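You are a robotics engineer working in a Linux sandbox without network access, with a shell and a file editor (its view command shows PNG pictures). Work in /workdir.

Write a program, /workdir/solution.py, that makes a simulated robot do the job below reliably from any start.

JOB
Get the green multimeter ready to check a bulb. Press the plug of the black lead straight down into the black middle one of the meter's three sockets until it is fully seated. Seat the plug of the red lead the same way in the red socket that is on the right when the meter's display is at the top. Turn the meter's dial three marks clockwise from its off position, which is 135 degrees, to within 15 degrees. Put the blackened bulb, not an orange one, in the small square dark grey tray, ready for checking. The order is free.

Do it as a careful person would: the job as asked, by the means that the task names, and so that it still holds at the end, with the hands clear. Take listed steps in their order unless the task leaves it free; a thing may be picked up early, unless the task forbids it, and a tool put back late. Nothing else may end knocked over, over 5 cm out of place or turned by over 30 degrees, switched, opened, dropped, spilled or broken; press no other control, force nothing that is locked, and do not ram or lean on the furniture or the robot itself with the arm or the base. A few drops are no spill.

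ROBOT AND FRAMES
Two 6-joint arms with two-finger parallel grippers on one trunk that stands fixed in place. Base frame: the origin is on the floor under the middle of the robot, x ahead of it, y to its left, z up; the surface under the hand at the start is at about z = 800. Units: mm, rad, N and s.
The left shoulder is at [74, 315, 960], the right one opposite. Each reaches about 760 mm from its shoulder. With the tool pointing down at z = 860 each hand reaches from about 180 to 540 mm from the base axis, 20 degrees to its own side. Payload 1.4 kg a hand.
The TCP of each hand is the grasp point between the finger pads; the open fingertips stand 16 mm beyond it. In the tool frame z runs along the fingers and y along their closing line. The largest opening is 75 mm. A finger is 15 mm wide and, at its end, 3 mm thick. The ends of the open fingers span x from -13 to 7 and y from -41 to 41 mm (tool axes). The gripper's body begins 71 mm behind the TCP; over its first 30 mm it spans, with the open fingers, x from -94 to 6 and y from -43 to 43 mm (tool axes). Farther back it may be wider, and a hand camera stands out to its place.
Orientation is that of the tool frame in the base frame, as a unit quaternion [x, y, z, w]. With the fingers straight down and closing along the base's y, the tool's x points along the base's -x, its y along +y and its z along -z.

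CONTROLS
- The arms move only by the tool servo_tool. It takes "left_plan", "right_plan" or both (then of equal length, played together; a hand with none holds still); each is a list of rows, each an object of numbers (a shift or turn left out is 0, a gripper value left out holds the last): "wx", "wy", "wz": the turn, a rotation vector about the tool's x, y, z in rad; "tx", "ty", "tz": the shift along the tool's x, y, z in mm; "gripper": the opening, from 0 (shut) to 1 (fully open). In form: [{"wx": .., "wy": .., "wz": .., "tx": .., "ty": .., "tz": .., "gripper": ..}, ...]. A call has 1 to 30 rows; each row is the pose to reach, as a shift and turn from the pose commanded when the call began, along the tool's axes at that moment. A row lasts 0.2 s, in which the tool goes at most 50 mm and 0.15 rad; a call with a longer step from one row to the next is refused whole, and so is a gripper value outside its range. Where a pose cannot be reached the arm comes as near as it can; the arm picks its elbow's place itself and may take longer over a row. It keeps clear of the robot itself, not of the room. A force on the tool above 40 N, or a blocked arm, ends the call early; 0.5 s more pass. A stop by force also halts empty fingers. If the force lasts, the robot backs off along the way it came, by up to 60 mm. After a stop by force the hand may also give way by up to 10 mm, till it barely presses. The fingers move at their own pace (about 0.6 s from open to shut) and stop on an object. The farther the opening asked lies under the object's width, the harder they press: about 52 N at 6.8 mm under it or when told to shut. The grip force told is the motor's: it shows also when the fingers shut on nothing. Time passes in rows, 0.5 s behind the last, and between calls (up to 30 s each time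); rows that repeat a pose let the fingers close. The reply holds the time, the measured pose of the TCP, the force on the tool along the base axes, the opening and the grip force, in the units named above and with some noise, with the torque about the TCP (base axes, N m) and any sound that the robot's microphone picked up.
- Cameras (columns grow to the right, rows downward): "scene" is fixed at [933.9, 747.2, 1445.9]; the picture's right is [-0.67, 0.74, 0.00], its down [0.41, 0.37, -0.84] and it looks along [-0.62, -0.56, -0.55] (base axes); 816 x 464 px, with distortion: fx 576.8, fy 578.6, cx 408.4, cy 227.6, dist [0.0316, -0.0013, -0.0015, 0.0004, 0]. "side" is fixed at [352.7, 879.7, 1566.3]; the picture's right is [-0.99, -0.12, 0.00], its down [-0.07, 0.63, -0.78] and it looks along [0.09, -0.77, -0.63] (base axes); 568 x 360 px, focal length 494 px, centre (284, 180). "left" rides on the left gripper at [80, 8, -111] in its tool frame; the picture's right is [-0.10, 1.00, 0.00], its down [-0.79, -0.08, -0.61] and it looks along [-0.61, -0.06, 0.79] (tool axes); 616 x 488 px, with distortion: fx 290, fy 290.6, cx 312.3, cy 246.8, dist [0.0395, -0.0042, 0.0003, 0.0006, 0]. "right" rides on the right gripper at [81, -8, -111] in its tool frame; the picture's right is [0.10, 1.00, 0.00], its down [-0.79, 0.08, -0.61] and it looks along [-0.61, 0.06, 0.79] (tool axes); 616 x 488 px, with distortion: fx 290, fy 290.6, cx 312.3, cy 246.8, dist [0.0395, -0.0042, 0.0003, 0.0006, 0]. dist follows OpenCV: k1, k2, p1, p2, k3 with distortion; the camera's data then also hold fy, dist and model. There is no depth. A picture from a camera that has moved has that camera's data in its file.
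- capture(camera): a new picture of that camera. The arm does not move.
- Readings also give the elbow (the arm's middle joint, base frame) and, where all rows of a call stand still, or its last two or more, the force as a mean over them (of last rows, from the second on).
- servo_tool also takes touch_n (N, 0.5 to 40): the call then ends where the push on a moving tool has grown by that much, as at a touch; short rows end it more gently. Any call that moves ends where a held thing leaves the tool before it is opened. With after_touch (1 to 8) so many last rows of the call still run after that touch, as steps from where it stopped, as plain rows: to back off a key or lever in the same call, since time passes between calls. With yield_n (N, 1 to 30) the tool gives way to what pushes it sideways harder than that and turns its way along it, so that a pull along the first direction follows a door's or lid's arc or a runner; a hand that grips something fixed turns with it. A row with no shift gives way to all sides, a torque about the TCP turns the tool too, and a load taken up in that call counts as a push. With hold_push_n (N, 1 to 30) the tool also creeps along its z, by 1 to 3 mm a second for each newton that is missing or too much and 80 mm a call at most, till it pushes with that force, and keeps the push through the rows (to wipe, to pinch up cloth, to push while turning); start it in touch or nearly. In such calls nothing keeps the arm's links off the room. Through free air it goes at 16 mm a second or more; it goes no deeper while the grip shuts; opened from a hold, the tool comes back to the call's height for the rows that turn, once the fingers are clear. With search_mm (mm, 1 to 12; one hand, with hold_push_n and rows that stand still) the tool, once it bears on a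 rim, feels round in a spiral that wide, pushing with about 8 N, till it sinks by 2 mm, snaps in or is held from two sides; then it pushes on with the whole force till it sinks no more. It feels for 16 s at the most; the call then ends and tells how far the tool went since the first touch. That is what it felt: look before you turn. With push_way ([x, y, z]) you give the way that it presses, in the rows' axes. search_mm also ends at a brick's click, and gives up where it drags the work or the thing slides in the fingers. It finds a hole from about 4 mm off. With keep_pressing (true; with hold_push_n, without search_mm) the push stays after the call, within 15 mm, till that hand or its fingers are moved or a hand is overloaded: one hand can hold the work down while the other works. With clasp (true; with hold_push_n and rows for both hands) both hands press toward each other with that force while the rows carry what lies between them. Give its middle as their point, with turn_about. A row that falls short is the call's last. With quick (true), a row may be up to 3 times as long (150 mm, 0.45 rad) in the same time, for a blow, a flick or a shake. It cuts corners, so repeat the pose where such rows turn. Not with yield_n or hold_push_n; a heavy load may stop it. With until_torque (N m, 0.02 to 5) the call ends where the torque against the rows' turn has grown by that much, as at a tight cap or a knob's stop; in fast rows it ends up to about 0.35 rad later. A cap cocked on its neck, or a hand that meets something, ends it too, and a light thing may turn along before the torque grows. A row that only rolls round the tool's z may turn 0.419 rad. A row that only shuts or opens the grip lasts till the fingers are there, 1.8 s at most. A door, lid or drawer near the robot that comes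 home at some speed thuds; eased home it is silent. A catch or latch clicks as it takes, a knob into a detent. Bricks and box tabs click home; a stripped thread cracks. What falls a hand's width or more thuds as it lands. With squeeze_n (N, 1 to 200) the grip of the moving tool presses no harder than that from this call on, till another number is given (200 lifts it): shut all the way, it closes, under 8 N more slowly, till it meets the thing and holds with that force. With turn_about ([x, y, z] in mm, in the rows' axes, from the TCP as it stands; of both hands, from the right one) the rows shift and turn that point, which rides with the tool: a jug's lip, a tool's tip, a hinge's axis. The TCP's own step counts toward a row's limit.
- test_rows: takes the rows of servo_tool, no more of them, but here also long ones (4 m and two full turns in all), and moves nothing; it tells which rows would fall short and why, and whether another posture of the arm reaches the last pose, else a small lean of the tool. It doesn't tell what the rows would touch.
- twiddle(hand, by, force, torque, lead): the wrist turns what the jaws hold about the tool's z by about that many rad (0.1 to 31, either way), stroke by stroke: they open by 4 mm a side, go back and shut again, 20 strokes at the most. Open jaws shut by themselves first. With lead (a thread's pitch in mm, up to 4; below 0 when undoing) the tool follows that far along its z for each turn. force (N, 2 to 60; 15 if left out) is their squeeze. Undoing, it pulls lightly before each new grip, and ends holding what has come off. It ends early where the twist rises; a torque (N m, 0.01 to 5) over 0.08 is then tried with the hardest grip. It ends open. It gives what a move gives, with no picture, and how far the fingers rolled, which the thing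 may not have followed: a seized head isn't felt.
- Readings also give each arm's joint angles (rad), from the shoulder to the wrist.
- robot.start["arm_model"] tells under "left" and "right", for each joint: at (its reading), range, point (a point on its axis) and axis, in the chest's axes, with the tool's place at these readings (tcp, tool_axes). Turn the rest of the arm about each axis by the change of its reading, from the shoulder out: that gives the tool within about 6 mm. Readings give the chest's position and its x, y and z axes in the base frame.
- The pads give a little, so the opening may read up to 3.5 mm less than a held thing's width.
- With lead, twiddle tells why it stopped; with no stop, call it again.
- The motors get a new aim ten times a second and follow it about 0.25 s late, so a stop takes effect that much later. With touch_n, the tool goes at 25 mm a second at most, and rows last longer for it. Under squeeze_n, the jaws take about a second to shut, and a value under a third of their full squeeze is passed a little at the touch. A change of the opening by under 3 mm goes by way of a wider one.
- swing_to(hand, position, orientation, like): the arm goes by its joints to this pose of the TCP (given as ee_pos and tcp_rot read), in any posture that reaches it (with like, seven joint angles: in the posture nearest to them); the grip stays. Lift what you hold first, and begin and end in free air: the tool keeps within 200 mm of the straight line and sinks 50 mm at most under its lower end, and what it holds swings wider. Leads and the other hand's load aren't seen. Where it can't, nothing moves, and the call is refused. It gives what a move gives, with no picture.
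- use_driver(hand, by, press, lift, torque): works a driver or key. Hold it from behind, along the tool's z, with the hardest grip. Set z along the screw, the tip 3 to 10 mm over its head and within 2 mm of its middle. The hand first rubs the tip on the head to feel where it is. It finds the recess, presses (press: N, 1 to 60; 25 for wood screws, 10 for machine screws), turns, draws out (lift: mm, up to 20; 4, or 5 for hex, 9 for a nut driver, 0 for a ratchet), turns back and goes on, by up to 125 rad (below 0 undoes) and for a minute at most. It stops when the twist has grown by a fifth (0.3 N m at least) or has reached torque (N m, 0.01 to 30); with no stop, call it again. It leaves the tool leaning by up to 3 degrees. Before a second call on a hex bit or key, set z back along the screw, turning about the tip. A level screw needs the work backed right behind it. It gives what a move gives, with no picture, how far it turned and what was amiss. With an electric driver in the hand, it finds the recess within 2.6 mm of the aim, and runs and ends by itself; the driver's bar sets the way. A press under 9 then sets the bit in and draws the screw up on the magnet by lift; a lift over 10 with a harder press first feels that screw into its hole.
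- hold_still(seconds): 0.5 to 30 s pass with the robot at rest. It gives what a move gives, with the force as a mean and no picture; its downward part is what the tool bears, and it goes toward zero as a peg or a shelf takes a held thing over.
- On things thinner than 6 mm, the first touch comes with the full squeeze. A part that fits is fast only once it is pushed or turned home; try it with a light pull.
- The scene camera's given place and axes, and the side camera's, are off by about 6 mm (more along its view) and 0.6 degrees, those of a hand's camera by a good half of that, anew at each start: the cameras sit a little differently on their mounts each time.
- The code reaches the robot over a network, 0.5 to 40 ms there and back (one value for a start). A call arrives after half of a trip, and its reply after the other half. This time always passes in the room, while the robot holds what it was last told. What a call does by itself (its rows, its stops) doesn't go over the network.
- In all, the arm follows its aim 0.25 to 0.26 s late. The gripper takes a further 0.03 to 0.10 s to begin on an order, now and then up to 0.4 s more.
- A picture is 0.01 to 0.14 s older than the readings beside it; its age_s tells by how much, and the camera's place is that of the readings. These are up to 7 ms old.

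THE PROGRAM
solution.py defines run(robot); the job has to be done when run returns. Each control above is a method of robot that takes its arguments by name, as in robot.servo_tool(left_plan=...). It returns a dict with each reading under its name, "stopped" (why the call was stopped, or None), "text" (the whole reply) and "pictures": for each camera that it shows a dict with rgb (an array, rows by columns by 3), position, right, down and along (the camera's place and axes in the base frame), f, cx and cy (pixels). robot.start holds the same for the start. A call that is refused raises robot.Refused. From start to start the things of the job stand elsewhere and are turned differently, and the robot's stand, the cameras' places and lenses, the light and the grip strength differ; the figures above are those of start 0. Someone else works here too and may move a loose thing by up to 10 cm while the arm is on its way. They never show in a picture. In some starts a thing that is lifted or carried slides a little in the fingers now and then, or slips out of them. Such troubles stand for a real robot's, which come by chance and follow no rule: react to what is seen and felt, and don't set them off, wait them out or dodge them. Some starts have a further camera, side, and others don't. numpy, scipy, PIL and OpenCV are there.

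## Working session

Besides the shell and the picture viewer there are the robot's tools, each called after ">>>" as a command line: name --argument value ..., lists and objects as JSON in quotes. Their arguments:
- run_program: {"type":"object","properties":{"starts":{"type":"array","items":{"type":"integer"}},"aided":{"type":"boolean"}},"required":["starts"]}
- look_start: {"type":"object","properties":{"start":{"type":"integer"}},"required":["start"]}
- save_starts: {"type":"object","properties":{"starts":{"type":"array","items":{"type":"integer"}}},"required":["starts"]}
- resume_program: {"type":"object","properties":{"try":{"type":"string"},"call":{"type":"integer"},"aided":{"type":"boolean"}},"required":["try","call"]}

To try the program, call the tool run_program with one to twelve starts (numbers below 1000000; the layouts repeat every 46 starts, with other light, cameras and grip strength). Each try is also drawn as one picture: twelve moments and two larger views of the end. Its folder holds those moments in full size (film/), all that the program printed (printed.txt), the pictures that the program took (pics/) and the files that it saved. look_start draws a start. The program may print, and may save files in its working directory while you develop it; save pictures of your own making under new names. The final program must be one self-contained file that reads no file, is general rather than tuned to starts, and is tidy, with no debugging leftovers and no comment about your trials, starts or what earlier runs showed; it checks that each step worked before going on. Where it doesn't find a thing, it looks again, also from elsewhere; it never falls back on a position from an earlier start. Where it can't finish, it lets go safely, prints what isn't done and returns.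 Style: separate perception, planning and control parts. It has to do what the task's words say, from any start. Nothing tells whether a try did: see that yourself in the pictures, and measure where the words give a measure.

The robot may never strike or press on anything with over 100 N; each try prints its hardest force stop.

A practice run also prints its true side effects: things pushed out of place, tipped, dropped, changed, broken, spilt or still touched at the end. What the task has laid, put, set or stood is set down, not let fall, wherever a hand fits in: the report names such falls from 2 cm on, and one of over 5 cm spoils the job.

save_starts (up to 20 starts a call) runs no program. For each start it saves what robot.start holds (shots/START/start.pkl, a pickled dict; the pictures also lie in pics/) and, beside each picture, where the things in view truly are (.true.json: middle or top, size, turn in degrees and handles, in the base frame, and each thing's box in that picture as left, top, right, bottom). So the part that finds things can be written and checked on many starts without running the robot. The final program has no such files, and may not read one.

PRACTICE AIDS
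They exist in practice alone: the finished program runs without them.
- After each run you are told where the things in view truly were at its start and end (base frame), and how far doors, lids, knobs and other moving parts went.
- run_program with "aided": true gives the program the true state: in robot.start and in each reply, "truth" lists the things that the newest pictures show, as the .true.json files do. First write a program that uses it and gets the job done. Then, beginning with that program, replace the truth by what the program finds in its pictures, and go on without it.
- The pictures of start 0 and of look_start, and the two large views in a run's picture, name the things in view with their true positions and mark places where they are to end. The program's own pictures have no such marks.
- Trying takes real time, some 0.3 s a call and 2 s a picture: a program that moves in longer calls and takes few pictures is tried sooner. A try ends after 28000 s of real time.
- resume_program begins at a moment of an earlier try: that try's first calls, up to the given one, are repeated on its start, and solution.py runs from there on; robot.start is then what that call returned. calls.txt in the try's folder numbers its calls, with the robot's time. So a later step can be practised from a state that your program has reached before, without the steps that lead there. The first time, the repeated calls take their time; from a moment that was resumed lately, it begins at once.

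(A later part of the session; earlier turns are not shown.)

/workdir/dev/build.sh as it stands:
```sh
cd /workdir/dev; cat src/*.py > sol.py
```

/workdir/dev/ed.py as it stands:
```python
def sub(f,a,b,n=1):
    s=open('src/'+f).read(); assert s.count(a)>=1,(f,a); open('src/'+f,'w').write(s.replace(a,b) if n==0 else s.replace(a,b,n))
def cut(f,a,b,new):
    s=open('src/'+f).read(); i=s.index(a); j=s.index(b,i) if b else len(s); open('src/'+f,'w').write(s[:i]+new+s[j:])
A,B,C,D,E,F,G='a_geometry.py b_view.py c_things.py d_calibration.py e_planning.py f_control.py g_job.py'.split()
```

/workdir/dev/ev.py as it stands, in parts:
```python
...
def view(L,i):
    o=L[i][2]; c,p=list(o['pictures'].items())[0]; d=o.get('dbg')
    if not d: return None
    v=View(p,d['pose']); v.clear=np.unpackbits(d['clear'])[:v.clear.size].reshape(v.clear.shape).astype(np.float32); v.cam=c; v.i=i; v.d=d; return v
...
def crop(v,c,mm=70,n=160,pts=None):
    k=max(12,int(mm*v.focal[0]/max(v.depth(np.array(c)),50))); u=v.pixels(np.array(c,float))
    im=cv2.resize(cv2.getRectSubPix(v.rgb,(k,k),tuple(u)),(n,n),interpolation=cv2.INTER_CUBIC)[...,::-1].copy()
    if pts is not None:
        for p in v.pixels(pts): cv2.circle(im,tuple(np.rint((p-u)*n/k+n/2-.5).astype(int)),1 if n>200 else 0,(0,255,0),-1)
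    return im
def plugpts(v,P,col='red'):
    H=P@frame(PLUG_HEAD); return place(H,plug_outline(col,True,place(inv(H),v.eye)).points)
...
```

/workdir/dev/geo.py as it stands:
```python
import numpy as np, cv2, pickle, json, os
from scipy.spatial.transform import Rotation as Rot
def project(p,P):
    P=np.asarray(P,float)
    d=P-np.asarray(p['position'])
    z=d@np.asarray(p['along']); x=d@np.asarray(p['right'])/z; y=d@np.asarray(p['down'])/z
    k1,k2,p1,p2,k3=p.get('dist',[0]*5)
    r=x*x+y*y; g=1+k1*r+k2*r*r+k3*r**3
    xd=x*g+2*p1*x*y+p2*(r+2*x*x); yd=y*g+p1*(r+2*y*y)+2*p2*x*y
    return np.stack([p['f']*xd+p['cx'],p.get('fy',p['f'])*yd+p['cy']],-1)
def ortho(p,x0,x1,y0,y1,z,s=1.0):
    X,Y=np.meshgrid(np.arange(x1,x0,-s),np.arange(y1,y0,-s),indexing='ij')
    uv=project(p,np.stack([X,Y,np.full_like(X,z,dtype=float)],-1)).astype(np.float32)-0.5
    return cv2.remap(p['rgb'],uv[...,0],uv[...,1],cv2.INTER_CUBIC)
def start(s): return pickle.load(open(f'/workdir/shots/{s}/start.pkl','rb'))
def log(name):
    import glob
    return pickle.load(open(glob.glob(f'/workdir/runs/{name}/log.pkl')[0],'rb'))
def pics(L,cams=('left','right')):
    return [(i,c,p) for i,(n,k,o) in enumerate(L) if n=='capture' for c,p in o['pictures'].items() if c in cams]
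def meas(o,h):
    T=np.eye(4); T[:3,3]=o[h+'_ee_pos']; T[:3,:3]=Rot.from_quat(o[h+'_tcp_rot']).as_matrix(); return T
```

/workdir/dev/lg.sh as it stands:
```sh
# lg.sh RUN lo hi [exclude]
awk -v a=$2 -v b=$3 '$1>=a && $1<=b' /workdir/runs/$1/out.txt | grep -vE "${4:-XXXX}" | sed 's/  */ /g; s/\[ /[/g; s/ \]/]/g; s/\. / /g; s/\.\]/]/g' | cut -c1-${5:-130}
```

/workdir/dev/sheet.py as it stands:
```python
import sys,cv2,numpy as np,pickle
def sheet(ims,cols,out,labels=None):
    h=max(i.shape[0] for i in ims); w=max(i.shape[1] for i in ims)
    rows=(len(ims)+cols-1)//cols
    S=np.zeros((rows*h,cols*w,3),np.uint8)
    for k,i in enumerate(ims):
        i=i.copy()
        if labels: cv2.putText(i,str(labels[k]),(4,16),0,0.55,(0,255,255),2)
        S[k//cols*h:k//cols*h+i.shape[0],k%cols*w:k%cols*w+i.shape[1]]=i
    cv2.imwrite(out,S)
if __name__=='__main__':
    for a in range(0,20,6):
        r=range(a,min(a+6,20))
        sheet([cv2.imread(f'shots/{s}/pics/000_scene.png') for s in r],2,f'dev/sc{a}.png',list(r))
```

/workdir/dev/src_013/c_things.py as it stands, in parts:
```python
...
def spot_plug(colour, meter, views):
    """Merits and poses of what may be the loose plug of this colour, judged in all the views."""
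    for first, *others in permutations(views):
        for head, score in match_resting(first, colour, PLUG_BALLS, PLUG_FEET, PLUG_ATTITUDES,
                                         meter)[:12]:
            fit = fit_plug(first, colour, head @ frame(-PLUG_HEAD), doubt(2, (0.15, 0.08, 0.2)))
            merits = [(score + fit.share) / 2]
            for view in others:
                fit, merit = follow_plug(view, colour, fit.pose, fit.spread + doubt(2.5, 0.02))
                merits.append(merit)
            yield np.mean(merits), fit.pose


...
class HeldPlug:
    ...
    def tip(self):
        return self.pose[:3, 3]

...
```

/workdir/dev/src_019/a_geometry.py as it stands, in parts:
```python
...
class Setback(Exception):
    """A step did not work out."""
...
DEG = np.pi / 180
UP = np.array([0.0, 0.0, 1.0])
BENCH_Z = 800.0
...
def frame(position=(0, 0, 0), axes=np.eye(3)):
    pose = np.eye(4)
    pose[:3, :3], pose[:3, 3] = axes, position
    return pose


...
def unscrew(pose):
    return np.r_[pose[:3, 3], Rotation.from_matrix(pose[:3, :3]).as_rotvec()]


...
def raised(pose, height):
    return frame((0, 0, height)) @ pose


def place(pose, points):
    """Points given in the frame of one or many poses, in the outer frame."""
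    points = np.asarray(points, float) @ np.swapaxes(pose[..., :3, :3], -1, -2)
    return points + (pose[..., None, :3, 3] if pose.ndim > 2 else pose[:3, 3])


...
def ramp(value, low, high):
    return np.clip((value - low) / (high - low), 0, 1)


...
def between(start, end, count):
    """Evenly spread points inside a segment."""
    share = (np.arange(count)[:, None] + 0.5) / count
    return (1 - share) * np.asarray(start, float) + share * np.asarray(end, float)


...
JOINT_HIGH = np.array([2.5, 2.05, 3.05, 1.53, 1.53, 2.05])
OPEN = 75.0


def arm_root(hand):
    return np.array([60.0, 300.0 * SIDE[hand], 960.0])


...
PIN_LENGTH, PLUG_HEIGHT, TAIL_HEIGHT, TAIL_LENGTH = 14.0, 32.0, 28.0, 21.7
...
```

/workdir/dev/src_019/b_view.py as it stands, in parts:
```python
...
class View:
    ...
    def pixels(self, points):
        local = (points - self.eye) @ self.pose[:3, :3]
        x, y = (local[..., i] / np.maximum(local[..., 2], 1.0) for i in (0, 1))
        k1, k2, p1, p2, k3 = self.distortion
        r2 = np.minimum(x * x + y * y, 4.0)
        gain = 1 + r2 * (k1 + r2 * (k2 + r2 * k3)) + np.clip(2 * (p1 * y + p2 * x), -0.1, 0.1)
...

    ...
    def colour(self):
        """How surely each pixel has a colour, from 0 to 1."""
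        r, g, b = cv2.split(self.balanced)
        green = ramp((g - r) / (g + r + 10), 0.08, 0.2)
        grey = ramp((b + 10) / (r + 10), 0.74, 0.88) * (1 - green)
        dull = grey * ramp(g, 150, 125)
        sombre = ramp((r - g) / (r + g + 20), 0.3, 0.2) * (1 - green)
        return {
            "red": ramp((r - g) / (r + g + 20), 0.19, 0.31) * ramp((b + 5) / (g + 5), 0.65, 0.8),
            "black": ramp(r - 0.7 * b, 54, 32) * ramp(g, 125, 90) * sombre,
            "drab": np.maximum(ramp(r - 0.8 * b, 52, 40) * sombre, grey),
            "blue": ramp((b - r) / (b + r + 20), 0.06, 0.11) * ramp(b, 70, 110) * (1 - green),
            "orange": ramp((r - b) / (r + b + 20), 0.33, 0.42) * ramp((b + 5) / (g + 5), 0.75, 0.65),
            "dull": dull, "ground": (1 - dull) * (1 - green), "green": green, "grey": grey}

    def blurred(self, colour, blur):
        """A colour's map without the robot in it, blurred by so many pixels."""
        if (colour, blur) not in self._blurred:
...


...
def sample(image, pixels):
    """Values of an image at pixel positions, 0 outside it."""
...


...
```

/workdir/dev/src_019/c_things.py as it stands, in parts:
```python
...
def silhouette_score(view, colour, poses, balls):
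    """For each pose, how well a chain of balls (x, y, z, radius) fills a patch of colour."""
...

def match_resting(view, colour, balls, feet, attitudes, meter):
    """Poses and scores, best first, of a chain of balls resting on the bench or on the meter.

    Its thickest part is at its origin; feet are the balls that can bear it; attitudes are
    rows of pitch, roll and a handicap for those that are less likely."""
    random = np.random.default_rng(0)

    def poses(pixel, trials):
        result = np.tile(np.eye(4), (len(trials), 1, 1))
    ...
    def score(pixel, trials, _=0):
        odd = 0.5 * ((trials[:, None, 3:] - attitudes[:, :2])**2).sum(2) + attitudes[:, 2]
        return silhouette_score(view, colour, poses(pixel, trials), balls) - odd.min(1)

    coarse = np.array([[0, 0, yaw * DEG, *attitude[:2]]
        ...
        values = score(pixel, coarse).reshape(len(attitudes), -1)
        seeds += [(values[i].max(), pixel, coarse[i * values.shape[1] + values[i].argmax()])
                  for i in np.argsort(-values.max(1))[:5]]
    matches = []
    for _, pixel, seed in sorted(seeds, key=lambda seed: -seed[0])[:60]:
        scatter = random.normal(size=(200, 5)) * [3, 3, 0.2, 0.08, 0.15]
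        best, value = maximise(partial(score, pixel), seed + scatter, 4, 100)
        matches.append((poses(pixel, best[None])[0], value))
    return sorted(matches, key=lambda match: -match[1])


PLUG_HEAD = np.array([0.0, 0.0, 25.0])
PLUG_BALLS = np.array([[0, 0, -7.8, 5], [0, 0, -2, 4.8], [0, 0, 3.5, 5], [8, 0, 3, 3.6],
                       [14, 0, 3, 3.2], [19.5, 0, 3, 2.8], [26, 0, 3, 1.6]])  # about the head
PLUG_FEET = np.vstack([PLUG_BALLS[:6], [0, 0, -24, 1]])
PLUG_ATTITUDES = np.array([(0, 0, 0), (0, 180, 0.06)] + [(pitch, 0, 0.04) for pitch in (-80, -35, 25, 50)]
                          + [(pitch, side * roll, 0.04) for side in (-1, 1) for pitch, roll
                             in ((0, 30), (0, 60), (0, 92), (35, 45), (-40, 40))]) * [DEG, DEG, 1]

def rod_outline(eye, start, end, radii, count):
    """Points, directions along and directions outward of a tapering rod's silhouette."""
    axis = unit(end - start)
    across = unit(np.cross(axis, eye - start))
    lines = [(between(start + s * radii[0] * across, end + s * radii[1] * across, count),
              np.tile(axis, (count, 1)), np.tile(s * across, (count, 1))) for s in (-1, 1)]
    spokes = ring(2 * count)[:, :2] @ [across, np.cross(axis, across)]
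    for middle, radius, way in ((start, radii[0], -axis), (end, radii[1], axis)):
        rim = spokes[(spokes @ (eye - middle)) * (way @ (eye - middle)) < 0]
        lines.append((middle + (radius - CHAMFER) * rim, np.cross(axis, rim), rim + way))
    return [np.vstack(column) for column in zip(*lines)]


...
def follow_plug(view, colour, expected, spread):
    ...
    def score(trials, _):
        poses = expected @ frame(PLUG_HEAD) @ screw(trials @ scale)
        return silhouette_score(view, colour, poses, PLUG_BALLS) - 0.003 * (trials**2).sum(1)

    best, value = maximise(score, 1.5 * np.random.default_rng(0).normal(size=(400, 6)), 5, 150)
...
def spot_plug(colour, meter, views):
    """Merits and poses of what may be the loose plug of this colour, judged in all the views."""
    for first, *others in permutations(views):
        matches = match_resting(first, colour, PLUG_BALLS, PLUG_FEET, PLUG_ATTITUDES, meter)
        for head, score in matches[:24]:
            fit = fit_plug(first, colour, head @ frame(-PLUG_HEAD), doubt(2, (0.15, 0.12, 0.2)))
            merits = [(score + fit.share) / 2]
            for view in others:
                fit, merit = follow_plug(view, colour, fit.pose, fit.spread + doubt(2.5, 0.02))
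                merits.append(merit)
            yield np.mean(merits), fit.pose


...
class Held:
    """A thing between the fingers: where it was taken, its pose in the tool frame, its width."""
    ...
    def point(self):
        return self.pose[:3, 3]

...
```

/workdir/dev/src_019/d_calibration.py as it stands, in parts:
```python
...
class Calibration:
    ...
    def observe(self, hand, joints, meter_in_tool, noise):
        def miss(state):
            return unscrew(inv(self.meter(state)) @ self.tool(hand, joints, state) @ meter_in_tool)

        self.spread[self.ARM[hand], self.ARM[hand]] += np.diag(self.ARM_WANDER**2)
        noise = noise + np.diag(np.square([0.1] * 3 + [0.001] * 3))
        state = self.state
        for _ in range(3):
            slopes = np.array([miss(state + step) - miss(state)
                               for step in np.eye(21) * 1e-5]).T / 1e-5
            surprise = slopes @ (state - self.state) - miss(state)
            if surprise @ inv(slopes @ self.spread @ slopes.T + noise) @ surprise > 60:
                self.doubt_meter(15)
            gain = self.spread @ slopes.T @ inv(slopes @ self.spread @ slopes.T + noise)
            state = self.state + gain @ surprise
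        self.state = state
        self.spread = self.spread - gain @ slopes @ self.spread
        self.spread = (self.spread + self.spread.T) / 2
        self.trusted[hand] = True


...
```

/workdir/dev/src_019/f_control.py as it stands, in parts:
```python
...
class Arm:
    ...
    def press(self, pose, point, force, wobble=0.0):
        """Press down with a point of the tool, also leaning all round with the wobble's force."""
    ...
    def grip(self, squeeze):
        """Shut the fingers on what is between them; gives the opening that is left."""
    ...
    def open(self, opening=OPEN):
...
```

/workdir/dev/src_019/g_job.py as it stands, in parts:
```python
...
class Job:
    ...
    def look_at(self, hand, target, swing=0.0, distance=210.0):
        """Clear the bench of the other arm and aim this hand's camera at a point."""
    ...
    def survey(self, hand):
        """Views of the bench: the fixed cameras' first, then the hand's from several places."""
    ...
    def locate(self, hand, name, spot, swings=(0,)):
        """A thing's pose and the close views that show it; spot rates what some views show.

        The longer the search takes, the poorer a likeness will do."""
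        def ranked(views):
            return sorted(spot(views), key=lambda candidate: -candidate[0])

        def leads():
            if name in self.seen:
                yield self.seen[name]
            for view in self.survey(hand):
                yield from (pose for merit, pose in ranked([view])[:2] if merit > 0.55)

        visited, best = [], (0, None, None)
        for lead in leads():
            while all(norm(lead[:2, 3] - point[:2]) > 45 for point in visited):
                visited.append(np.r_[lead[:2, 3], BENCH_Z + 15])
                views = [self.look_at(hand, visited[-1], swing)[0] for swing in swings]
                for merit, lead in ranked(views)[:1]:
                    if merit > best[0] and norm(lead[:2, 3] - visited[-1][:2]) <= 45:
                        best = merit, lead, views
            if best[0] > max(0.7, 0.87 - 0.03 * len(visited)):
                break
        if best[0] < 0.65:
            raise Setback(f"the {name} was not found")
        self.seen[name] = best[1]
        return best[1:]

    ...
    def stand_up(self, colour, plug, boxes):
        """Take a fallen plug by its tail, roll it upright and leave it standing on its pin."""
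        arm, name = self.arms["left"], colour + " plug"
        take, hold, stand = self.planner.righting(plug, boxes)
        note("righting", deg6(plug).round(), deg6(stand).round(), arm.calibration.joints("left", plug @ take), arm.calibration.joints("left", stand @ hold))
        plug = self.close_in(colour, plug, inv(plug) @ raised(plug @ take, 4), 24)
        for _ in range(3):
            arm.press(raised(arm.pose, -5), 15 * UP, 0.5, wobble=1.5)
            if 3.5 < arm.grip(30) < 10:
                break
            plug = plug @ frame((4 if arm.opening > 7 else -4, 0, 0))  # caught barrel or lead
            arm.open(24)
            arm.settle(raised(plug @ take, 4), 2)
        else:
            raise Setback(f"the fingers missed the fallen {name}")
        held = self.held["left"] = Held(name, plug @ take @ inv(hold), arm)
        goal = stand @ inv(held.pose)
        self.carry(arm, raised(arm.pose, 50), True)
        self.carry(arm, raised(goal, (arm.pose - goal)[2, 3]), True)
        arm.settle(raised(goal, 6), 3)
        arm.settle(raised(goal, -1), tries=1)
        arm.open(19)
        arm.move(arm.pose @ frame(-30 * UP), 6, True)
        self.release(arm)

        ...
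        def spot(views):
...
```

```bash
cd /workdir/dev; sh lg.sh 019_start616 18 34 "meter fit|settled" 130; echo; sh lg.sh 019_start654 164 380 "meter fit|settled|follow red" 110 | awk '!/spot_plug black 1/' 
```

```text
19 spot_bulb 1 0.6 [589 -150 813 -11 9 102] 0.3 [589 -131 815 -10 13 82]
23 grip right 21.8 11.0
24 reply stopped in row 4 (right hand): the held thing left the tool; the commanded pose is now the measured one
24 SETBACK the blackened bulb slipped out of the fingers
28 STEP the blackened bulb is not in the tray
30 spot_tray 1 0.88 [474 -83 810 0 0 42]
32 spot_bulb 1 0.93 [622 -144 812 -8 5 119] 0.37 [738 -242 812 -0 18 167]
32 bulb grasp lean 20 heading 0

164 STEP the black plug is not seated
171 spot_plug black 2 0.6 [654 267 797 -3 66 -2] 0.57 [649 255 808 -28 57 -2]
175 spot_plug black 2 0.55 [648 252 809 -30 65 10] 0.51 [694 267 803 30 -10 4]
180 spot_plug black 2 0.87 [533 259 803 -73 10 -8] 0.87 [533 259 803 -73 10 -8]
184 spot_plug black 2 0.75 [651 261 799 66 10 159] 0.75 [534 257 801 -61 -27 -57]
188 spot_plug black 2 0.64 [639 -268 800 6 39 -57] 0.64 [649 -282 810 38 99 125]
192 spot_plug black 2 0.7 [687 -182 813 -25 -133 -111] 0.68 [704 -303 804 -69 -74 67]
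196 spot_plug black 2 0.66 [669 -168 815 60 124 87] 0.65 [697 -139 801 -47 -60 97]
206 no direct hold
206 SETBACK no way to stand a plug up
208 STEP the black plug is not seated
211 spot meter [569.4 110.1 833.9 -0.9 0.1 89.6] 0.77
217 spot_plug black 2 0.7 [661 -396 799 35 -55 -86] 0.69 [661 -389 799 -37 -55 83]
221 spot_plug black 2 0.68 [688 -207 800 5 -0 149] 0.66 [642 -272 813 -88 7 -39]
226 spot_plug black 2 0.72 [669 -236 810 86 -18 -70] 0.72 [668 -234 810 88 -14 -67]
230 spot_plug black 2 0.62 [659 -321 802 49 88 99] 0.62 [661 -239 820 -37 -75 69]
234 spot_plug black 2 0.7 [692 -139 801 -48 -60 98] 0.7 [688 -132 803 -42 -65 99]
241 spot_plug black 2 0.62 [716 255 791 -63 -12 -138] 0.6 [653 258 802 -27 61 -1]
245 spot_plug black 2 0.6 [654 274 795 14 55 -5] 0.52 [656 256 799 -22 56 11]
257 spot_plug black 2 0.84 [533 257 803 -74 10 -9] 0.71 [535 260 801 -54 -27 -59]
257 no direct hold
257 righting [533 257 803 -74 10 -9] [539 280 800 0 0 -33] [0.1 0.6 1.9 -0.1 0.3 -0] [-0.3 0.7 2.4 -1.1 -0.4 1
259 follow black 0.8 46 0.82 [1.9 1.9 -1.2 0.8 -0.6 -0.1]
261 follow black 0.78 45 0.85 [2.4 1.6 -2.5 -0.3 -0.3 0.2]
265 follow black 0.81 41 0.93 [0.7 0.5 0.1 -0.4 -0.3 -1.1]
267 grip left 0.0 9.4
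271 grip left 0.0 0.0
276 grip left 0.0 3.9
278 SETBACK the fingers missed the fallen black plug
282 STEP the black plug is not seated
288 spot_plug black 2 0.83 [531 252 803 -77 8 -5] 0.83 [530 252 803 -73 8 -5]
293 spot_plug black 2 0.55 [656 276 792 15 43 2] 0.54 [648 257 804 -22 60 -0]
293 no direct hold
293 righting [531 252 803 -77 8 -5] [534 274 800 -5 0 -7] [0.1 0.5 2 -0.1 0.3 -0.1] [-0.4 0.7 2.1 -0.7 -0.9 0.
295 follow black 0.82 48 0.86 [2.6 2.9 -0.6 3 -1.1 0.1]
297 follow black 0.8 45 0.87 [3.5 1.3 -1.6 -0.1 -0.8 0]
299 follow black 0.81 41 0.93 [0.7 0.2 -0.2 -0.5 -0.3 -0.8]
301 grip left 4.7 31.8
314 spot_plug black 2 0.9 [531 293 801 -73 13 -12] 0.89 [532 293 802 -75 13 -13]
314 no direct hold
314 righting [531 293 801 -73 13 -12] [538 316 800 0 0 -15] [0.2 0.6 1.9 0 0.4 0.1] [-0.3 0.7 2.2 -0.9 -0.7 0.
316 follow black 0.83 47 0.84 [3.1 2.3 0.6 0.9 -0.3 -1.3]
318 follow black 0.82 44 0.9 [2.2 0.9 -0.5 -1 -0 0]
320 follow black 0.83 40 0.95 [0.4 0.5 1.1 -0.6 -0 -1]
322 grip left 0.0 4.2
326 grip left 0.0 3.9
330 grip left 0.0 0.0
332 SETBACK the fingers missed the fallen black plug
336 STEP the black plug is not seated
342 spot_plug black 2 0.86 [526 274 802 -73 7 -4] 0.86 [526 275 804 -73 9 -3]
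342 no direct hold
342 righting [526 274 802 -73 7 -4] [529 298 800 0 0 -5] [0.1 0.5 2 -0.1 0.3 -0.1] [-0.3 0.7 2.1 -0.7 -0.9 0.7
344 follow black 0.82 45 0.8 [2.8 1.6 -0.9 -0.9 0.1 -0.4]
346 follow black 0.74 43 0.84 [0.4 2.4 -7.4 -1.5 -0 0.6]
350 follow black 0.83 39 0.95 [1.2 0.2 0.2 -0.8 -0.2 -1]
352 grip left 4.3 31.1
365 spot_plug black 2 0.91 [518 305 800 -2 0 -5] 0.91 [516 305 800 -2 1 -5]
365 plug grasp lean 45 skew 0 trail 0 tail -5 cost 1.86
367 follow black 0.97 65 0.97 [4 1.1 -3.4 0.4 -1.4 -0.8]
369 follow black 0.93 56 0.92 [0.9 -0.1 -0.8 -0.6 0.6 -0.1]
371 follow black 0.87 52 0.91 [1.8 0.7 -0.5 -0.1 -2.2 -0]
372 grip left 8.9 51.2
373 follow black 0.78 33 1.0 [0.6 0 -0.2 0.1 -1.7 -0.8]
377 follow black 0.84 19 1.0 [-0.2 -0.1 -0.1 -0.1 -0.3 -0.9]
379 follow black 0.83 19 1.0 [-0.4 -0.2 -0.2 -0.1 -0.1 -0.9]
```

View /workdir/runs/019_start654/film.png

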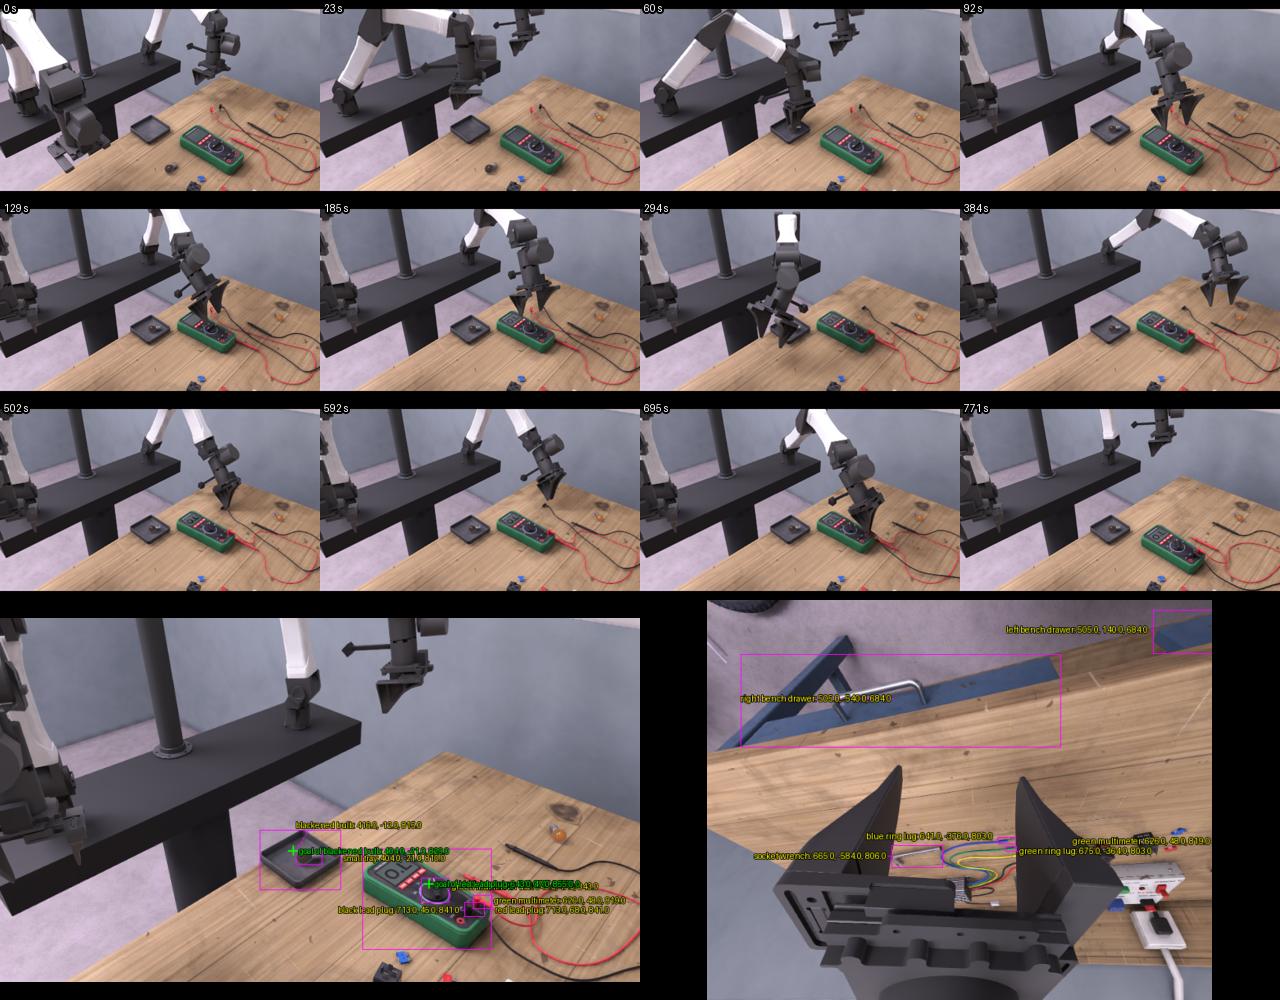

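```bash
cd /workdir/dev; cat > t1.py <<'E'
from ev import *
def low(P):
    h=P@frame(PLUG_HEAD); return (place(h,PLUG_FEET[:,:3])[:,2]-PLUG_FEET[:,3]).min()-800
for nm,lo,hi in (('019_start654',263,353),('017_start102',193,267),('016_start15',121,126)):
  L=log(nm); print(nm); P=None
  for i,l in enumerate(L):
    if l[0]=='servo_tool': M=meas(l[2],'left')
    if not lo<=i<=hi: continue
    d=l[2].get('dbg',{}) if l[0]=='capture' else {}
    if 'spread' in d: P=d['plug']; K=d['tool']@inv(M)
    if l[0]=='servo_tool' and 'squeeze_n' in l[1] and P is not None:
        T=K@M; tip=place(T,[[7,0,15.5],[-5,0,16]]); q=place(inv(P),tip)
        print(i,'w',l[2]['left_gripper_width'],'tips z',tip[:,2]-800,'along',q[:,0],'side',q[0,2]-28,'tail z',round(place(P,[15,0,28])[2]-800,1),'low',round(low(P),1),'lean',round(np.arccos(-T[2,2])/DEG),'cant',round(T[2,1]/DEG),'F',l[2]['left_contact_force'])
E
python t1.py
```

```text
019_start654
267 w 0.0 tips z [ 6.29 14.33] along [13.89 22.54] side -1.5434077177612835 tail z 4.8 low -3.1 lean 46 cant -11 F [-0.8, 0.2, 0.6]
271 w 0.0 tips z [ 5.31 13.49] along [11.36 19.86] side -2.9708848659932983 tail z 4.8 low -3.1 lean 47 cant -11 F [-0.5, -0.5, 0.9]
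276 w 0.0 tips z [ 3.93 12.19] along [ 8.93 17.35] side -0.6997177774237571 tail z 4.8 low -3.1 lean 48 cant -11 F [0.0, 0.6, 0.7]
301 w 4.7 tips z [ 4.31 12.4 ] along [13.75 22.37] side 0.9095579049684943 tail z 5.0 low -2.7 lean 46 cant -8 F [-2.1, -0.3, 0.5]
322 w 0.0 tips z [ 4.07 12.27] along [14.35 22.81] side -1.1038014334031914 tail z 4.8 low -3.0 lean 48 cant -11 F [-1.8, -1.1, 0.8]
326 w 0.0 tips z [ 2.48 10.78] along [11.01 19.37] side -0.8014214357505125 tail z 4.8 low -3.0 lean 49 cant -12 F [-2.5, -0.5, 0.8]
330 w 0.0 tips z [ 2.88 11.19] along [ 6.49 14.84] side -0.22992246043224895 tail z 4.8 low -3.0 lean 49 cant -12 F [-1.2, -1.3, 0.6]
352 w 4.3 tips z [1.37 9.29] along [14.65 23.14] side 1.4795861529906915 tail z 1.8 low -5.1 lean 47 cant -14 F [-3.8, -0.7, 1.1]
017_start102
200 w 0.0 tips z [ 6.53 14.65] along [16.53 25.04] side 2.284805207133445 tail z 5.6 low -2.2 lean 46 cant -10 F [-1.1, 0.7, 1.5]
231 w 0.0 tips z [ 6.01 14.12] along [13.27 21.89] side 2.3007355069973983 tail z 6.5 low -1.6 lean 46 cant -8 F [-2.5, -0.1, 0.5]
266 w 4.1 tips z [ 8.71 17.06] along [16.35 24.55] side -0.11066972620767501 tail z 8.6 low 1.0 lean 49 cant -12 F [-0.7, 0.0, 1.0]
016_start15
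124 w 4.5 tips z [ 5.9  13.77] along [16.66 25.55] side 0.12987756082986834 tail z 8.5 low -0.1 lean 46 cant -13 F [-0.6, -0.9, 0.6]
```

```bash
cd /workdir/dev; cat > t2.py <<'E'
from ev import *
import sys
L=log('019_start654'); ims=[];lab=[]
for a in (180,184,257,288):
    idx=[i for i in range(a-4,a+1) if L[i][0]=='capture'][-2:]
    V=[view(L,i) for i in idx]; m=V[0].d['meter']
    t=time.time(); R=sorted(spot_plug('black',m,V),key=lambda c:-c[0]); print(idx,round(time.time()-t,1),[(round(c,2),(unscrew(p)/[1,1,1,DEG,DEG,DEG]).round().tolist()) for c,p in R[:3]])
    for v in V:
        ms=match_resting(v,'black',PLUG_BALLS,PLUG_FEET,PLUG_ATTITUDES,m)
        print('   ',[(k,round(float(s),2),round(unscrew(p)[3]/DEG)) for k,(p,s) in enumerate(ms) if norm(p[:2,3]-[535,280])<30][:6])
        c,p=[r for r in R if norm(r[1][:2,3]-[533,259])<25][0]
        ims.append(crop(v,(535,275,805),90,320,plugpts(v,p))); lab.append(f'{v.i} {c:.2f}')
sheet(ims,4,'a.png',lab)
E
python t2.py
```

```text
[178, 180] 3.7 [(np.float64(0.87), [533.0, 259.0, 803.0, -73.0, 10.0, -8.0]), (np.float64(0.87), [533.0, 259.0, 803.0, -73.0, 10.0, -8.0]), (np.float64(0.86), [533.0, 258.0, 804.0, -72.0, 11.0, -8.0])]
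    [(2, 0.76, -1), (5, 0.74, 7), (13, 0.7, -93), (14, 0.7, 0), (20, 0.7, -95), (23, 0.69, -3)]
    [(0, 0.85, -26), (1, 0.84, -56), (2, 0.82, -86), (3, 0.81, -61), (4, 0.81, -62), (5, 0.8, -84)]
[182, 184] 4.0 [(np.float64(0.75), [651.0, 261.0, 799.0, 66.0, 10.0, 159.0]), (np.float64(0.75), [534.0, 257.0, 801.0, -61.0, -27.0, -57.0]), (np.float64(0.74), [650.0, 268.0, 800.0, -3.0, 62.0, -6.0])]
    [(26, 0.67, -41), (35, 0.65, 44), (43, 0.63, 5), (45, 0.62, 7)]
    [(3, 0.86, -53), (7, 0.84, -33), (23, 0.81, -40), (25, 0.8, -90), (40, 0.75, 10), (45, 0.73, 52)]
[255, 257] 3.9 [(np.float64(0.84), [533.0, 257.0, 803.0, -74.0, 10.0, -9.0]), (np.float64(0.71), [535.0, 260.0, 801.0, -54.0, -27.0, -59.0]), (np.float64(0.71), [651.0, 264.0, 801.0, -3.0, 62.0, -3.0])]
    [(11, 0.75, 11), (29, 0.68, 27), (34, 0.67, -51), (40, 0.64, -7), (45, 0.63, -3), (47, 0.63, -72)]
    [(2, 0.85, -49), (6, 0.83, -25), (15, 0.8, -86), (18, 0.79, -33), (21, 0.78, 40), (25, 0.77, -39)]
[286, 288] 3.9 [(np.float64(0.83), [531.0, 252.0, 803.0, -77.0, 8.0, -5.0]), (np.float64(0.83), [530.0, 252.0, 803.0, -73.0, 8.0, -5.0]), (np.float64(0.76), [673.0, 265.0, 799.0, 14.0, -5.0, -172.0])]
    [(48, 0.68, 5), (52, 0.68, -6), (53, 0.67, 46), (57, 0.65, -51)]
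    [(7, 0.84, -28), (15, 0.81, -61), (16, 0.8, -36), (23, 0.79, -88), (25, 0.77, -45), (32, 0.75, 33)]
```

View /workdir/dev/a.png

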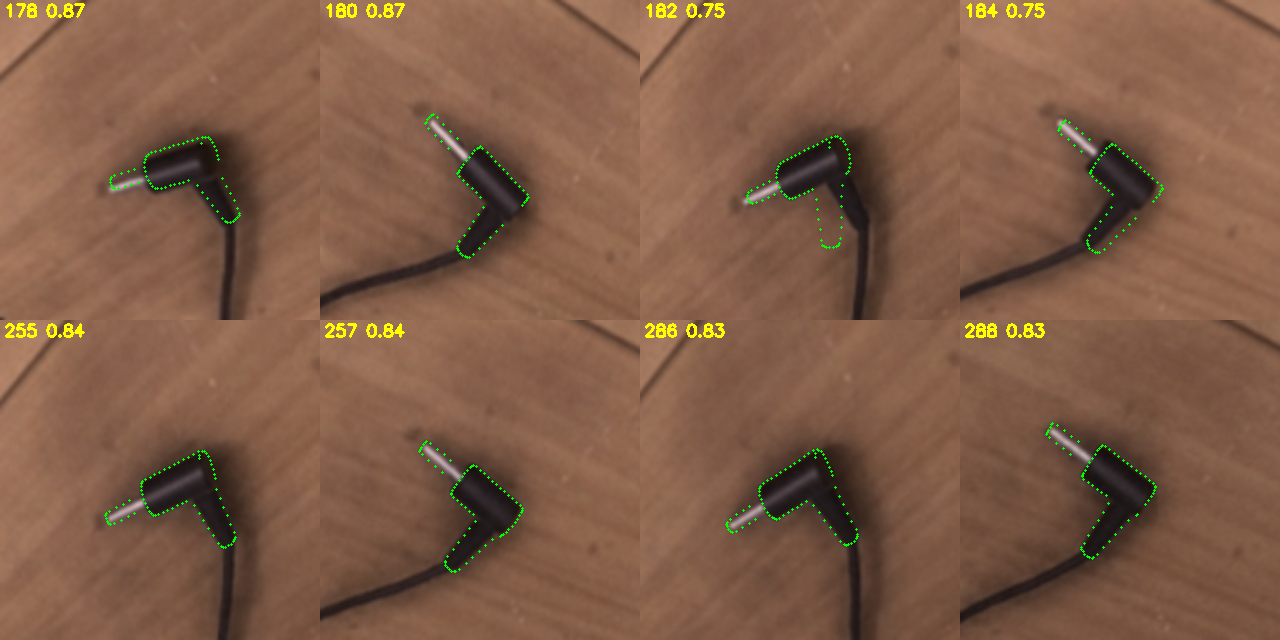

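```bash
cd /workdir/dev; cat > e1.py <<'E'
from ed import *
sub(B,'''            "dull": dull,''','''            "gleam": ramp(cv2.morphologyEx(b, cv2.MORPH_TOPHAT, np.ones((9, 9))), 15, 45),
            "dull": dull,''')
sub(C,'''def match_resting(view, colour, balls, feet, attitudes, meter):''','''def match_resting(view, colour, balls, feet, attitudes, meter, bonus=lambda view, poses: 0):''')
sub(C,'''        return silhouette_score(view, colour, poses(pixel, trials), balls) - odd.min(1)
''','''        tried = poses(pixel, trials)
        return silhouette_score(view, colour, tried, balls) + bonus(view, tried) - odd.min(1)
''')
sub(C,'''    return sorted(matches, key=lambda match: -match[1])
''','''    distinct = []
    for pose, value in sorted(matches, key=lambda match: -match[1]):
        if all(norm(place(pose - other, feet[:, :3]), axis=1).max() > 3 for other, _ in distinct):
            distinct.append((pose, value))
    return distinct
''')
cut(C,"PLUG_ATTITUDES =","def rod_outline",'''PLUG_ATTITUDES = [DEG, DEG, 1] * np.array(
    [(0, 0, 0), (0, 74, 0), (0, -74, 0), (0, 180, 0.06)]
    + [(pitch, 0, 0.04) for pitch in (-80, -35, 25, 50)]
    + [(pitch, side * roll, 0.04) for side in (-1, 1)
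       for pitch, roll in ((0, 35), (0, 98), (35, 45), (-40, 40))])


def gleam_bonus(view, heads):
    """For each pose of a plug's head: the pin of a lying plug should gleam."""
    pin = view.pixels(place(heads, between((0, 0, 1), (0, 0, PIN_LENGTH - 2), 5) - PLUG_HEAD))
    gleam = sample(view.blurred("gleam", 1), pin).mean(1)
    return 0.25 * (gleam - 0.35) * ramp(np.abs(heads[:, 2, 2]), 0.85, 0.6)


''')
sub(C,'''        return silhouette_score(view, colour, poses, PLUG_BALLS) - 0.003 * (trials**2).sum(1)
''','''        return (silhouette_score(view, colour, poses, PLUG_BALLS) + gleam_bonus(view, poses)
                - 0.003 * (trials**2).sum(1))
''')
sub(C,'''        matches = match_resting(first, colour, PLUG_BALLS, PLUG_FEET, PLUG_ATTITUDES, meter)
        for head, score in matches[:24]:
''','''        for head, score in match_resting(first, colour, PLUG_BALLS, PLUG_FEET, PLUG_ATTITUDES,
                                         meter, gleam_bonus)[:24]:
''')
cut(G,"        def ranked(views):","        if best[0] < 0.65",'''        def ranked(views):
            return sorted(((merit, pose) for merit, pose in spot(views)
                           if norm(pose[:3, 3] - arm_root(hand)) < REACH), key=lambda c: -c[0])

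        def leads():
            if name in self.seen:
                yield self.seen[name]
            for view in self.survey(hand):
                yield from (pose for merit, pose in ranked([view])[:3] if merit > 0.55)

        visited, best = [], (0, None, None)
        for lead in leads():
            while all(norm(lead[:2, 3] - point[:2]) > 45 for point in visited):
                visited.append(np.r_[lead[:2, 3], BENCH_Z + 15])
                views = [self.look_at(hand, visited[-1], swing)[0] for swing in swings]
                for merit, lead in reversed(ranked(views)):  # the best comes last: the next lead
                    if merit > best[0] and norm(lead[:2, 3] - visited[-1][:2]) <= 45:
                        best = merit, lead, views
            if best[0] > max(0.8, 0.87 - 0.02 * len(visited)):
                break
''')
sub(G,"The longer the search takes, the poorer a likeness will do.","A poor likeness will only do once the whole bench has been searched.")
sub(A,"OPEN = 75.0\n","REACH = 780.0\nOPEN = 75.0\n")
cut(G,"        for _ in range(3):\n            arm.press(raised(arm.pose, -5)","        held = self.held[\"left\"] = Held(name",'''        arm.press(raised(plug @ take, -3), 15 * UP, 2, wobble=1.5)
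        if not 3.5 < arm.grip(30) < 10:
            raise Setback(f"the fingers missed the fallen {name}")
        arm.press(arm.pose, 15 * UP, 0)
''')
E
python e1.py; sh build.sh; python t2.py | cut -c1-220; cat x8.py; cat > t3.py <<'E'
from ev import *
import sys,re
# re-rate every two-view plug sighting of a batch
for d in sorted(glob.glob(f'/workdir/runs/{sys.argv[1]}_start*')):
    L=log(os.path.basename(d)); s=''
    for ln in open(d+'/out.txt'):
        m=re.match(r'(\d+) spot_plug (\w+) 2 ([\d.]+) \[ *([-\d.]+) +([-\d.]+)',ln)
        if m and float(m[3])>.8:
            a=int(m[1]); V=[view(L,i) for i in range(a-6,a+1) if L[i][0]=='capture'][-2:]
            R=sorted(spot_plug(m[2],V[0].d['meter'],V),key=lambda c:-c[0]); o=[c for c,p in R if norm((p-R[0][1])[:3,3])>40]
            s+=f" {m[2][0]}{m[3]}>{R[0][0]:.2f}/d{norm(R[0][1][:2,3]-[float(m[4]),float(m[5])]):.0f}/t{np.arccos(R[0][1][2,2])/DEG:.0f}/o{max(o,default=0):.2f}"
    print(d.split('start')[1],s,flush=True)
E
python t3.py 019 > t3a.txt & python t3.py 01[67] > t3b.txt; wait; cat t3a.txt t3b.txt
```

```text
[178, 180] 4.0 [(np.float64(0.93), [533.0, 259.0, 803.0, -72.0, 10.0, -8.0]), (np.float64(0.92), [533.0, 257.0, 805.0, -77.0, 11.0, -9.0]), (np.float64(0.91), [533.0, 258.0, 804.0, -72.0, 10.0, -8.0])]
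    [(2, 0.76, -1), (9, 0.71, -80), (13, 0.7, -69), (14, 0.7, 5), (17, 0.7, -99), (20, 0.68, -6)]
    [(0, 0.86, -72), (1, 0.85, -26), (2, 0.84, -58), (3, 0.8, -100), (4, 0.79, -48), (5, 0.78, 4)]
[182, 184] 4.1 [(np.float64(0.91), [533.0, 255.0, 803.0, -76.0, 11.0, -8.0]), (np.float64(0.91), [533.0, 255.0, 803.0, -77.0, 11.0, -8.0]), (np.float64(0.91), [533.0, 255.0, 803.0, -76.0, 11.0, -8.0])]
    [(19, 0.67, -42), (32, 0.64, -8), (38, 0.62, 57), (40, 0.62, 13)]
    [(2, 0.86, -53), (3, 0.85, -77), (6, 0.84, -29), (30, 0.75, 10), (36, 0.73, 53), (42, 0.67, -67)]
[255, 257] 4.3 [(np.float64(0.92), [533.0, 257.0, 803.0, -74.0, 10.0, -8.0]), (np.float64(0.82), [531.0, 255.0, 804.0, -66.0, 14.0, -1.0]), (np.float64(0.81), [537.0, 259.0, 796.0, -34.0, -57.0, -112.0])]
    [(9, 0.75, 11), (23, 0.67, -40), (25, 0.67, 23), (32, 0.65, 49), (37, 0.63, -5), (40, 0.63, -6)]
    [(2, 0.86, -73), (3, 0.85, -50), (16, 0.79, -33), (20, 0.78, 39), (22, 0.77, -39), (23, 0.77, 3)]
[286, 288] 4.6 [(np.float64(0.92), [530.0, 252.0, 804.0, -77.0, 8.0, -5.0]), (np.float64(0.88), [530.0, 252.0, 803.0, -73.0, 8.0, -5.0]), (np.float64(0.82), [531.0, 254.0, 803.0, -62.0, -28.0, -52.0])]
    [(39, 0.68, 5), (42, 0.67, -4), (44, 0.66, -51), (49, 0.62, 52)]
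    [(2, 0.84, -70), (3, 0.84, -21), (6, 0.83, -80), (12, 0.8, -36), (17, 0.78, -59), (21, 0.77, -45)]
def run(robot):
    job=Job(robot); job.clear_hands(); job.sight_meter("left"); arm=job.arms["left"]
    for colour in ("red","black"):
        try:
            held=job.take_plug(colour)
            opts=[]
            for r in (-70,70):
              for dist in (0,40,80,120):
                inward = unit((arm_root("left") - held.home[:3, 3]) * [1, 1, 0])
                g=frame(inward*dist)@raised(level(held.home,800)@turn("x",r*DEG),25)@inv(held.pose)
                opts.append((job.planner.cost("left",g,19,meter_boxes(job.meter),30)+dist/50,g))
            g=cheapest(opts,"no topple")
            job.carry(arm,raised(arm.pose,30),True); job.carry(arm,raised(g,30),True); job.carry(arm,g,True); arm.open(30); arm.move(arm.pose @ frame(-30 * UP), 6, True); job.release(arm)
        except Setback: job.let_go()
        for k in range(3):
            try:
                note("STEP",colour); job.seat_plug(colour); break
            except Setback: job.let_go()
    job.clear_hands()
490  r0.95>0.95/d0/t3/o0.66 b0.95>0.95/d1/t2/o0.64
533  r0.94>0.95/d0/t3/o0.68 b0.92>0.94/d1/t2/o0.62
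572  r0.96>0.96/d0/t2/o0.73 b0.91>0.90/d1/t2/o0.68
616  r0.94>0.94/d0/t3/o0.69 b0.94>0.94/d0/t5/o0.87 b0.91>0.91/d1/t5/o0.59
654  r0.94>0.94/d2/t8/o0.67 b0.9>0.90/d0/t2/o0.73 b0.87>0.93/d0/t73/o0.67 b0.84>0.92/d0/t74/o0.68 b0.83>0.92/d1/t77/o0.77 b0.9>0.97/d1/t75/o0.64 b0.86>0.94/d0/t77/o0.61 b0.91>0.91/d2/t2/o0.68
697  r0.95>0.95/d0/t2/o0.66 b0.94>0.94/d0/t3/o0.68
769  r0.95>0.95/d1/t4/o0.64 b0.93>0.93/d1/t7/o0.77
816  r0.95>0.95/d1/t4/o0.61 b0.96>0.96/d1/t5/o0.71
863  r0.95>0.95/d0/t5/o0.79 b0.93>0.93/d1/t5/o0.67
875  r0.96>0.96/d1/t2/o0.74 b0.94>0.94/d0/t2/o0.63
922  r0.95>0.96/d2/t2/o0.70 b0.91>0.91/d1/t2/o0.75
969  r0.96>0.96/d1/t4/o0.62 b0.91>0.91/d0/t4/o0.67
104  r0.94>0.94/d0/t11/o0.75 b0.82>0.84/d2/t27/o0.59 r0.95>0.95/d0/t4/o0.78 b0.87>0.88/d2/t40/o0.65 b0.92>0.92/d0/t24/o0.70 b0.93>0.93/d0/t27/o0.74
15  r0.95>0.95/d1/t2/o0.68 r0.95>0.95/d0/t7/o0.82 b0.89>0.89/d0/t1/o0.70 b0.84>0.91/d1/t72/o0.68 b0.9>0.91/d0/t6/o0.75
19  r0.93>0.93/d0/t2/o0.78 b0.95>0.95/d0/t16/o0.70 r0.96>0.96/d1/t3/o0.66 b0.94>0.94/d1/t16/o0.68 b0.93>0.93/d0/t16/o0.65 b0.93>0.93/d0/t2/o0.75
98  r0.96>0.96/d0/t3/o0.82 r0.95>0.95/d0/t19/o0.83 b0.93>0.93/d1/t15/o0.68 b0.94>0.94/d0/t6/o0.59 b0.93>0.94/d0/t14/o0.78 b0.91>0.91/d0/t16/o0.63 b0.92>0.92/d0/t15/o0.59 b0.94>0.93/d0/t15/o0.65 b0.94>0.93/d0/t15/o0.63 b0.94>0.94/d1/t2/o0.58 b0.93>0.93/d0/t15/o0.61 b0.93>0.93/d1/t15/o0.64 b0.94>0.94/d1/t16/o0.62 b0.92>0.92/d0/t15/o0.57 b0.93>0.93/d0/t15/o0.66 b0.93>0.93/d0/t15/o0.70 b0.92>0.92/d0/t16/o0.70 b0.93>0.92/d1/t0/o0.65
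102  r0.95>0.95/d0/t9/o0.65 b0.91>0.91/d1/t3/o0.68 b0.82>0.91/d0/t76/o0.65 b0.83>0.91/d1/t77/o0.68 b0.82>0.89/d0/t76/o0.71 b0.93>0.94/d0/t0/o0.66
22  r0.95>0.95/d0/t8/o0.61 b0.94>0.94/d3/t5/o0.87 r0.93>0.93/d0/t15/o0.70 b0.9>0.88/d2/t40/o0.56 b0.89>0.89/d0/t24/o0.64 b0.9>0.90/d1/t5/o0.63
98  r0.96>0.96/d0/t3/o0.77 b0.94>0.94/d1/t17/o0.65
```

```bash
cd /workdir/dev; cat > t4.py <<'E'
from ev import *
import sys,re
ims=[];lab=[]
for nm,col in (('019_start616','black'),('017_start22','black'),('016_start98','red'),('019_start863','red')):
    L=log(nm)
    for ln in open(f'/workdir/runs/{nm}/out.txt'):
        m=re.match(r'(\d+) spot_plug (\w+) 2 ([\d.]+) \[ *([-\d.]+) +([-\d.]+)',ln)
        if m and float(m[3])>.8 and m[2]==col:
            a=int(m[1]); V=[view(L,i) for i in range(a-6,a+1) if L[i][0]=='capture'][-2:]
            R=sorted(spot_plug(m[2],V[0].d['meter'],V),key=lambda c:-c[0]); c,p=[(c,p) for c,p in R if norm((p-R[0][1])[:3,3])>40][0]
            print(nm,R[0][1][:3,3],c,unscrew(p)/[1,1,1,DEG,DEG,DEG])
            for v in V: ims.append(crop(v,place(p,PLUG_HEAD),130,300,plugpts(v,p))); lab.append(f'{v.i} {c:.2f}')
            break
sheet(ims,4,'a.png',lab)
E
python t4.py
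```

```text
019_start616 [704.02 266.63 800.06] 0.865822044725767 [ 714.27  262.54  839.01 -177.87  -15.74    8.12]
017_start22 [738.44 217.61 799.74] 0.874327919756505 [ 750.75  213.19  839.61 -173.86    1.57    7.44]
016_start98 [482.3  195.06 799.35] 0.8167341166729793 [ 613.8   105.64  799.43   15.91  -42.59 -163.15]
019_start863 [506.9  174.16 801.64] 0.7855092319308198 [ 572.81  100.72  797.16   12.86  -36.76 -164.29]
```

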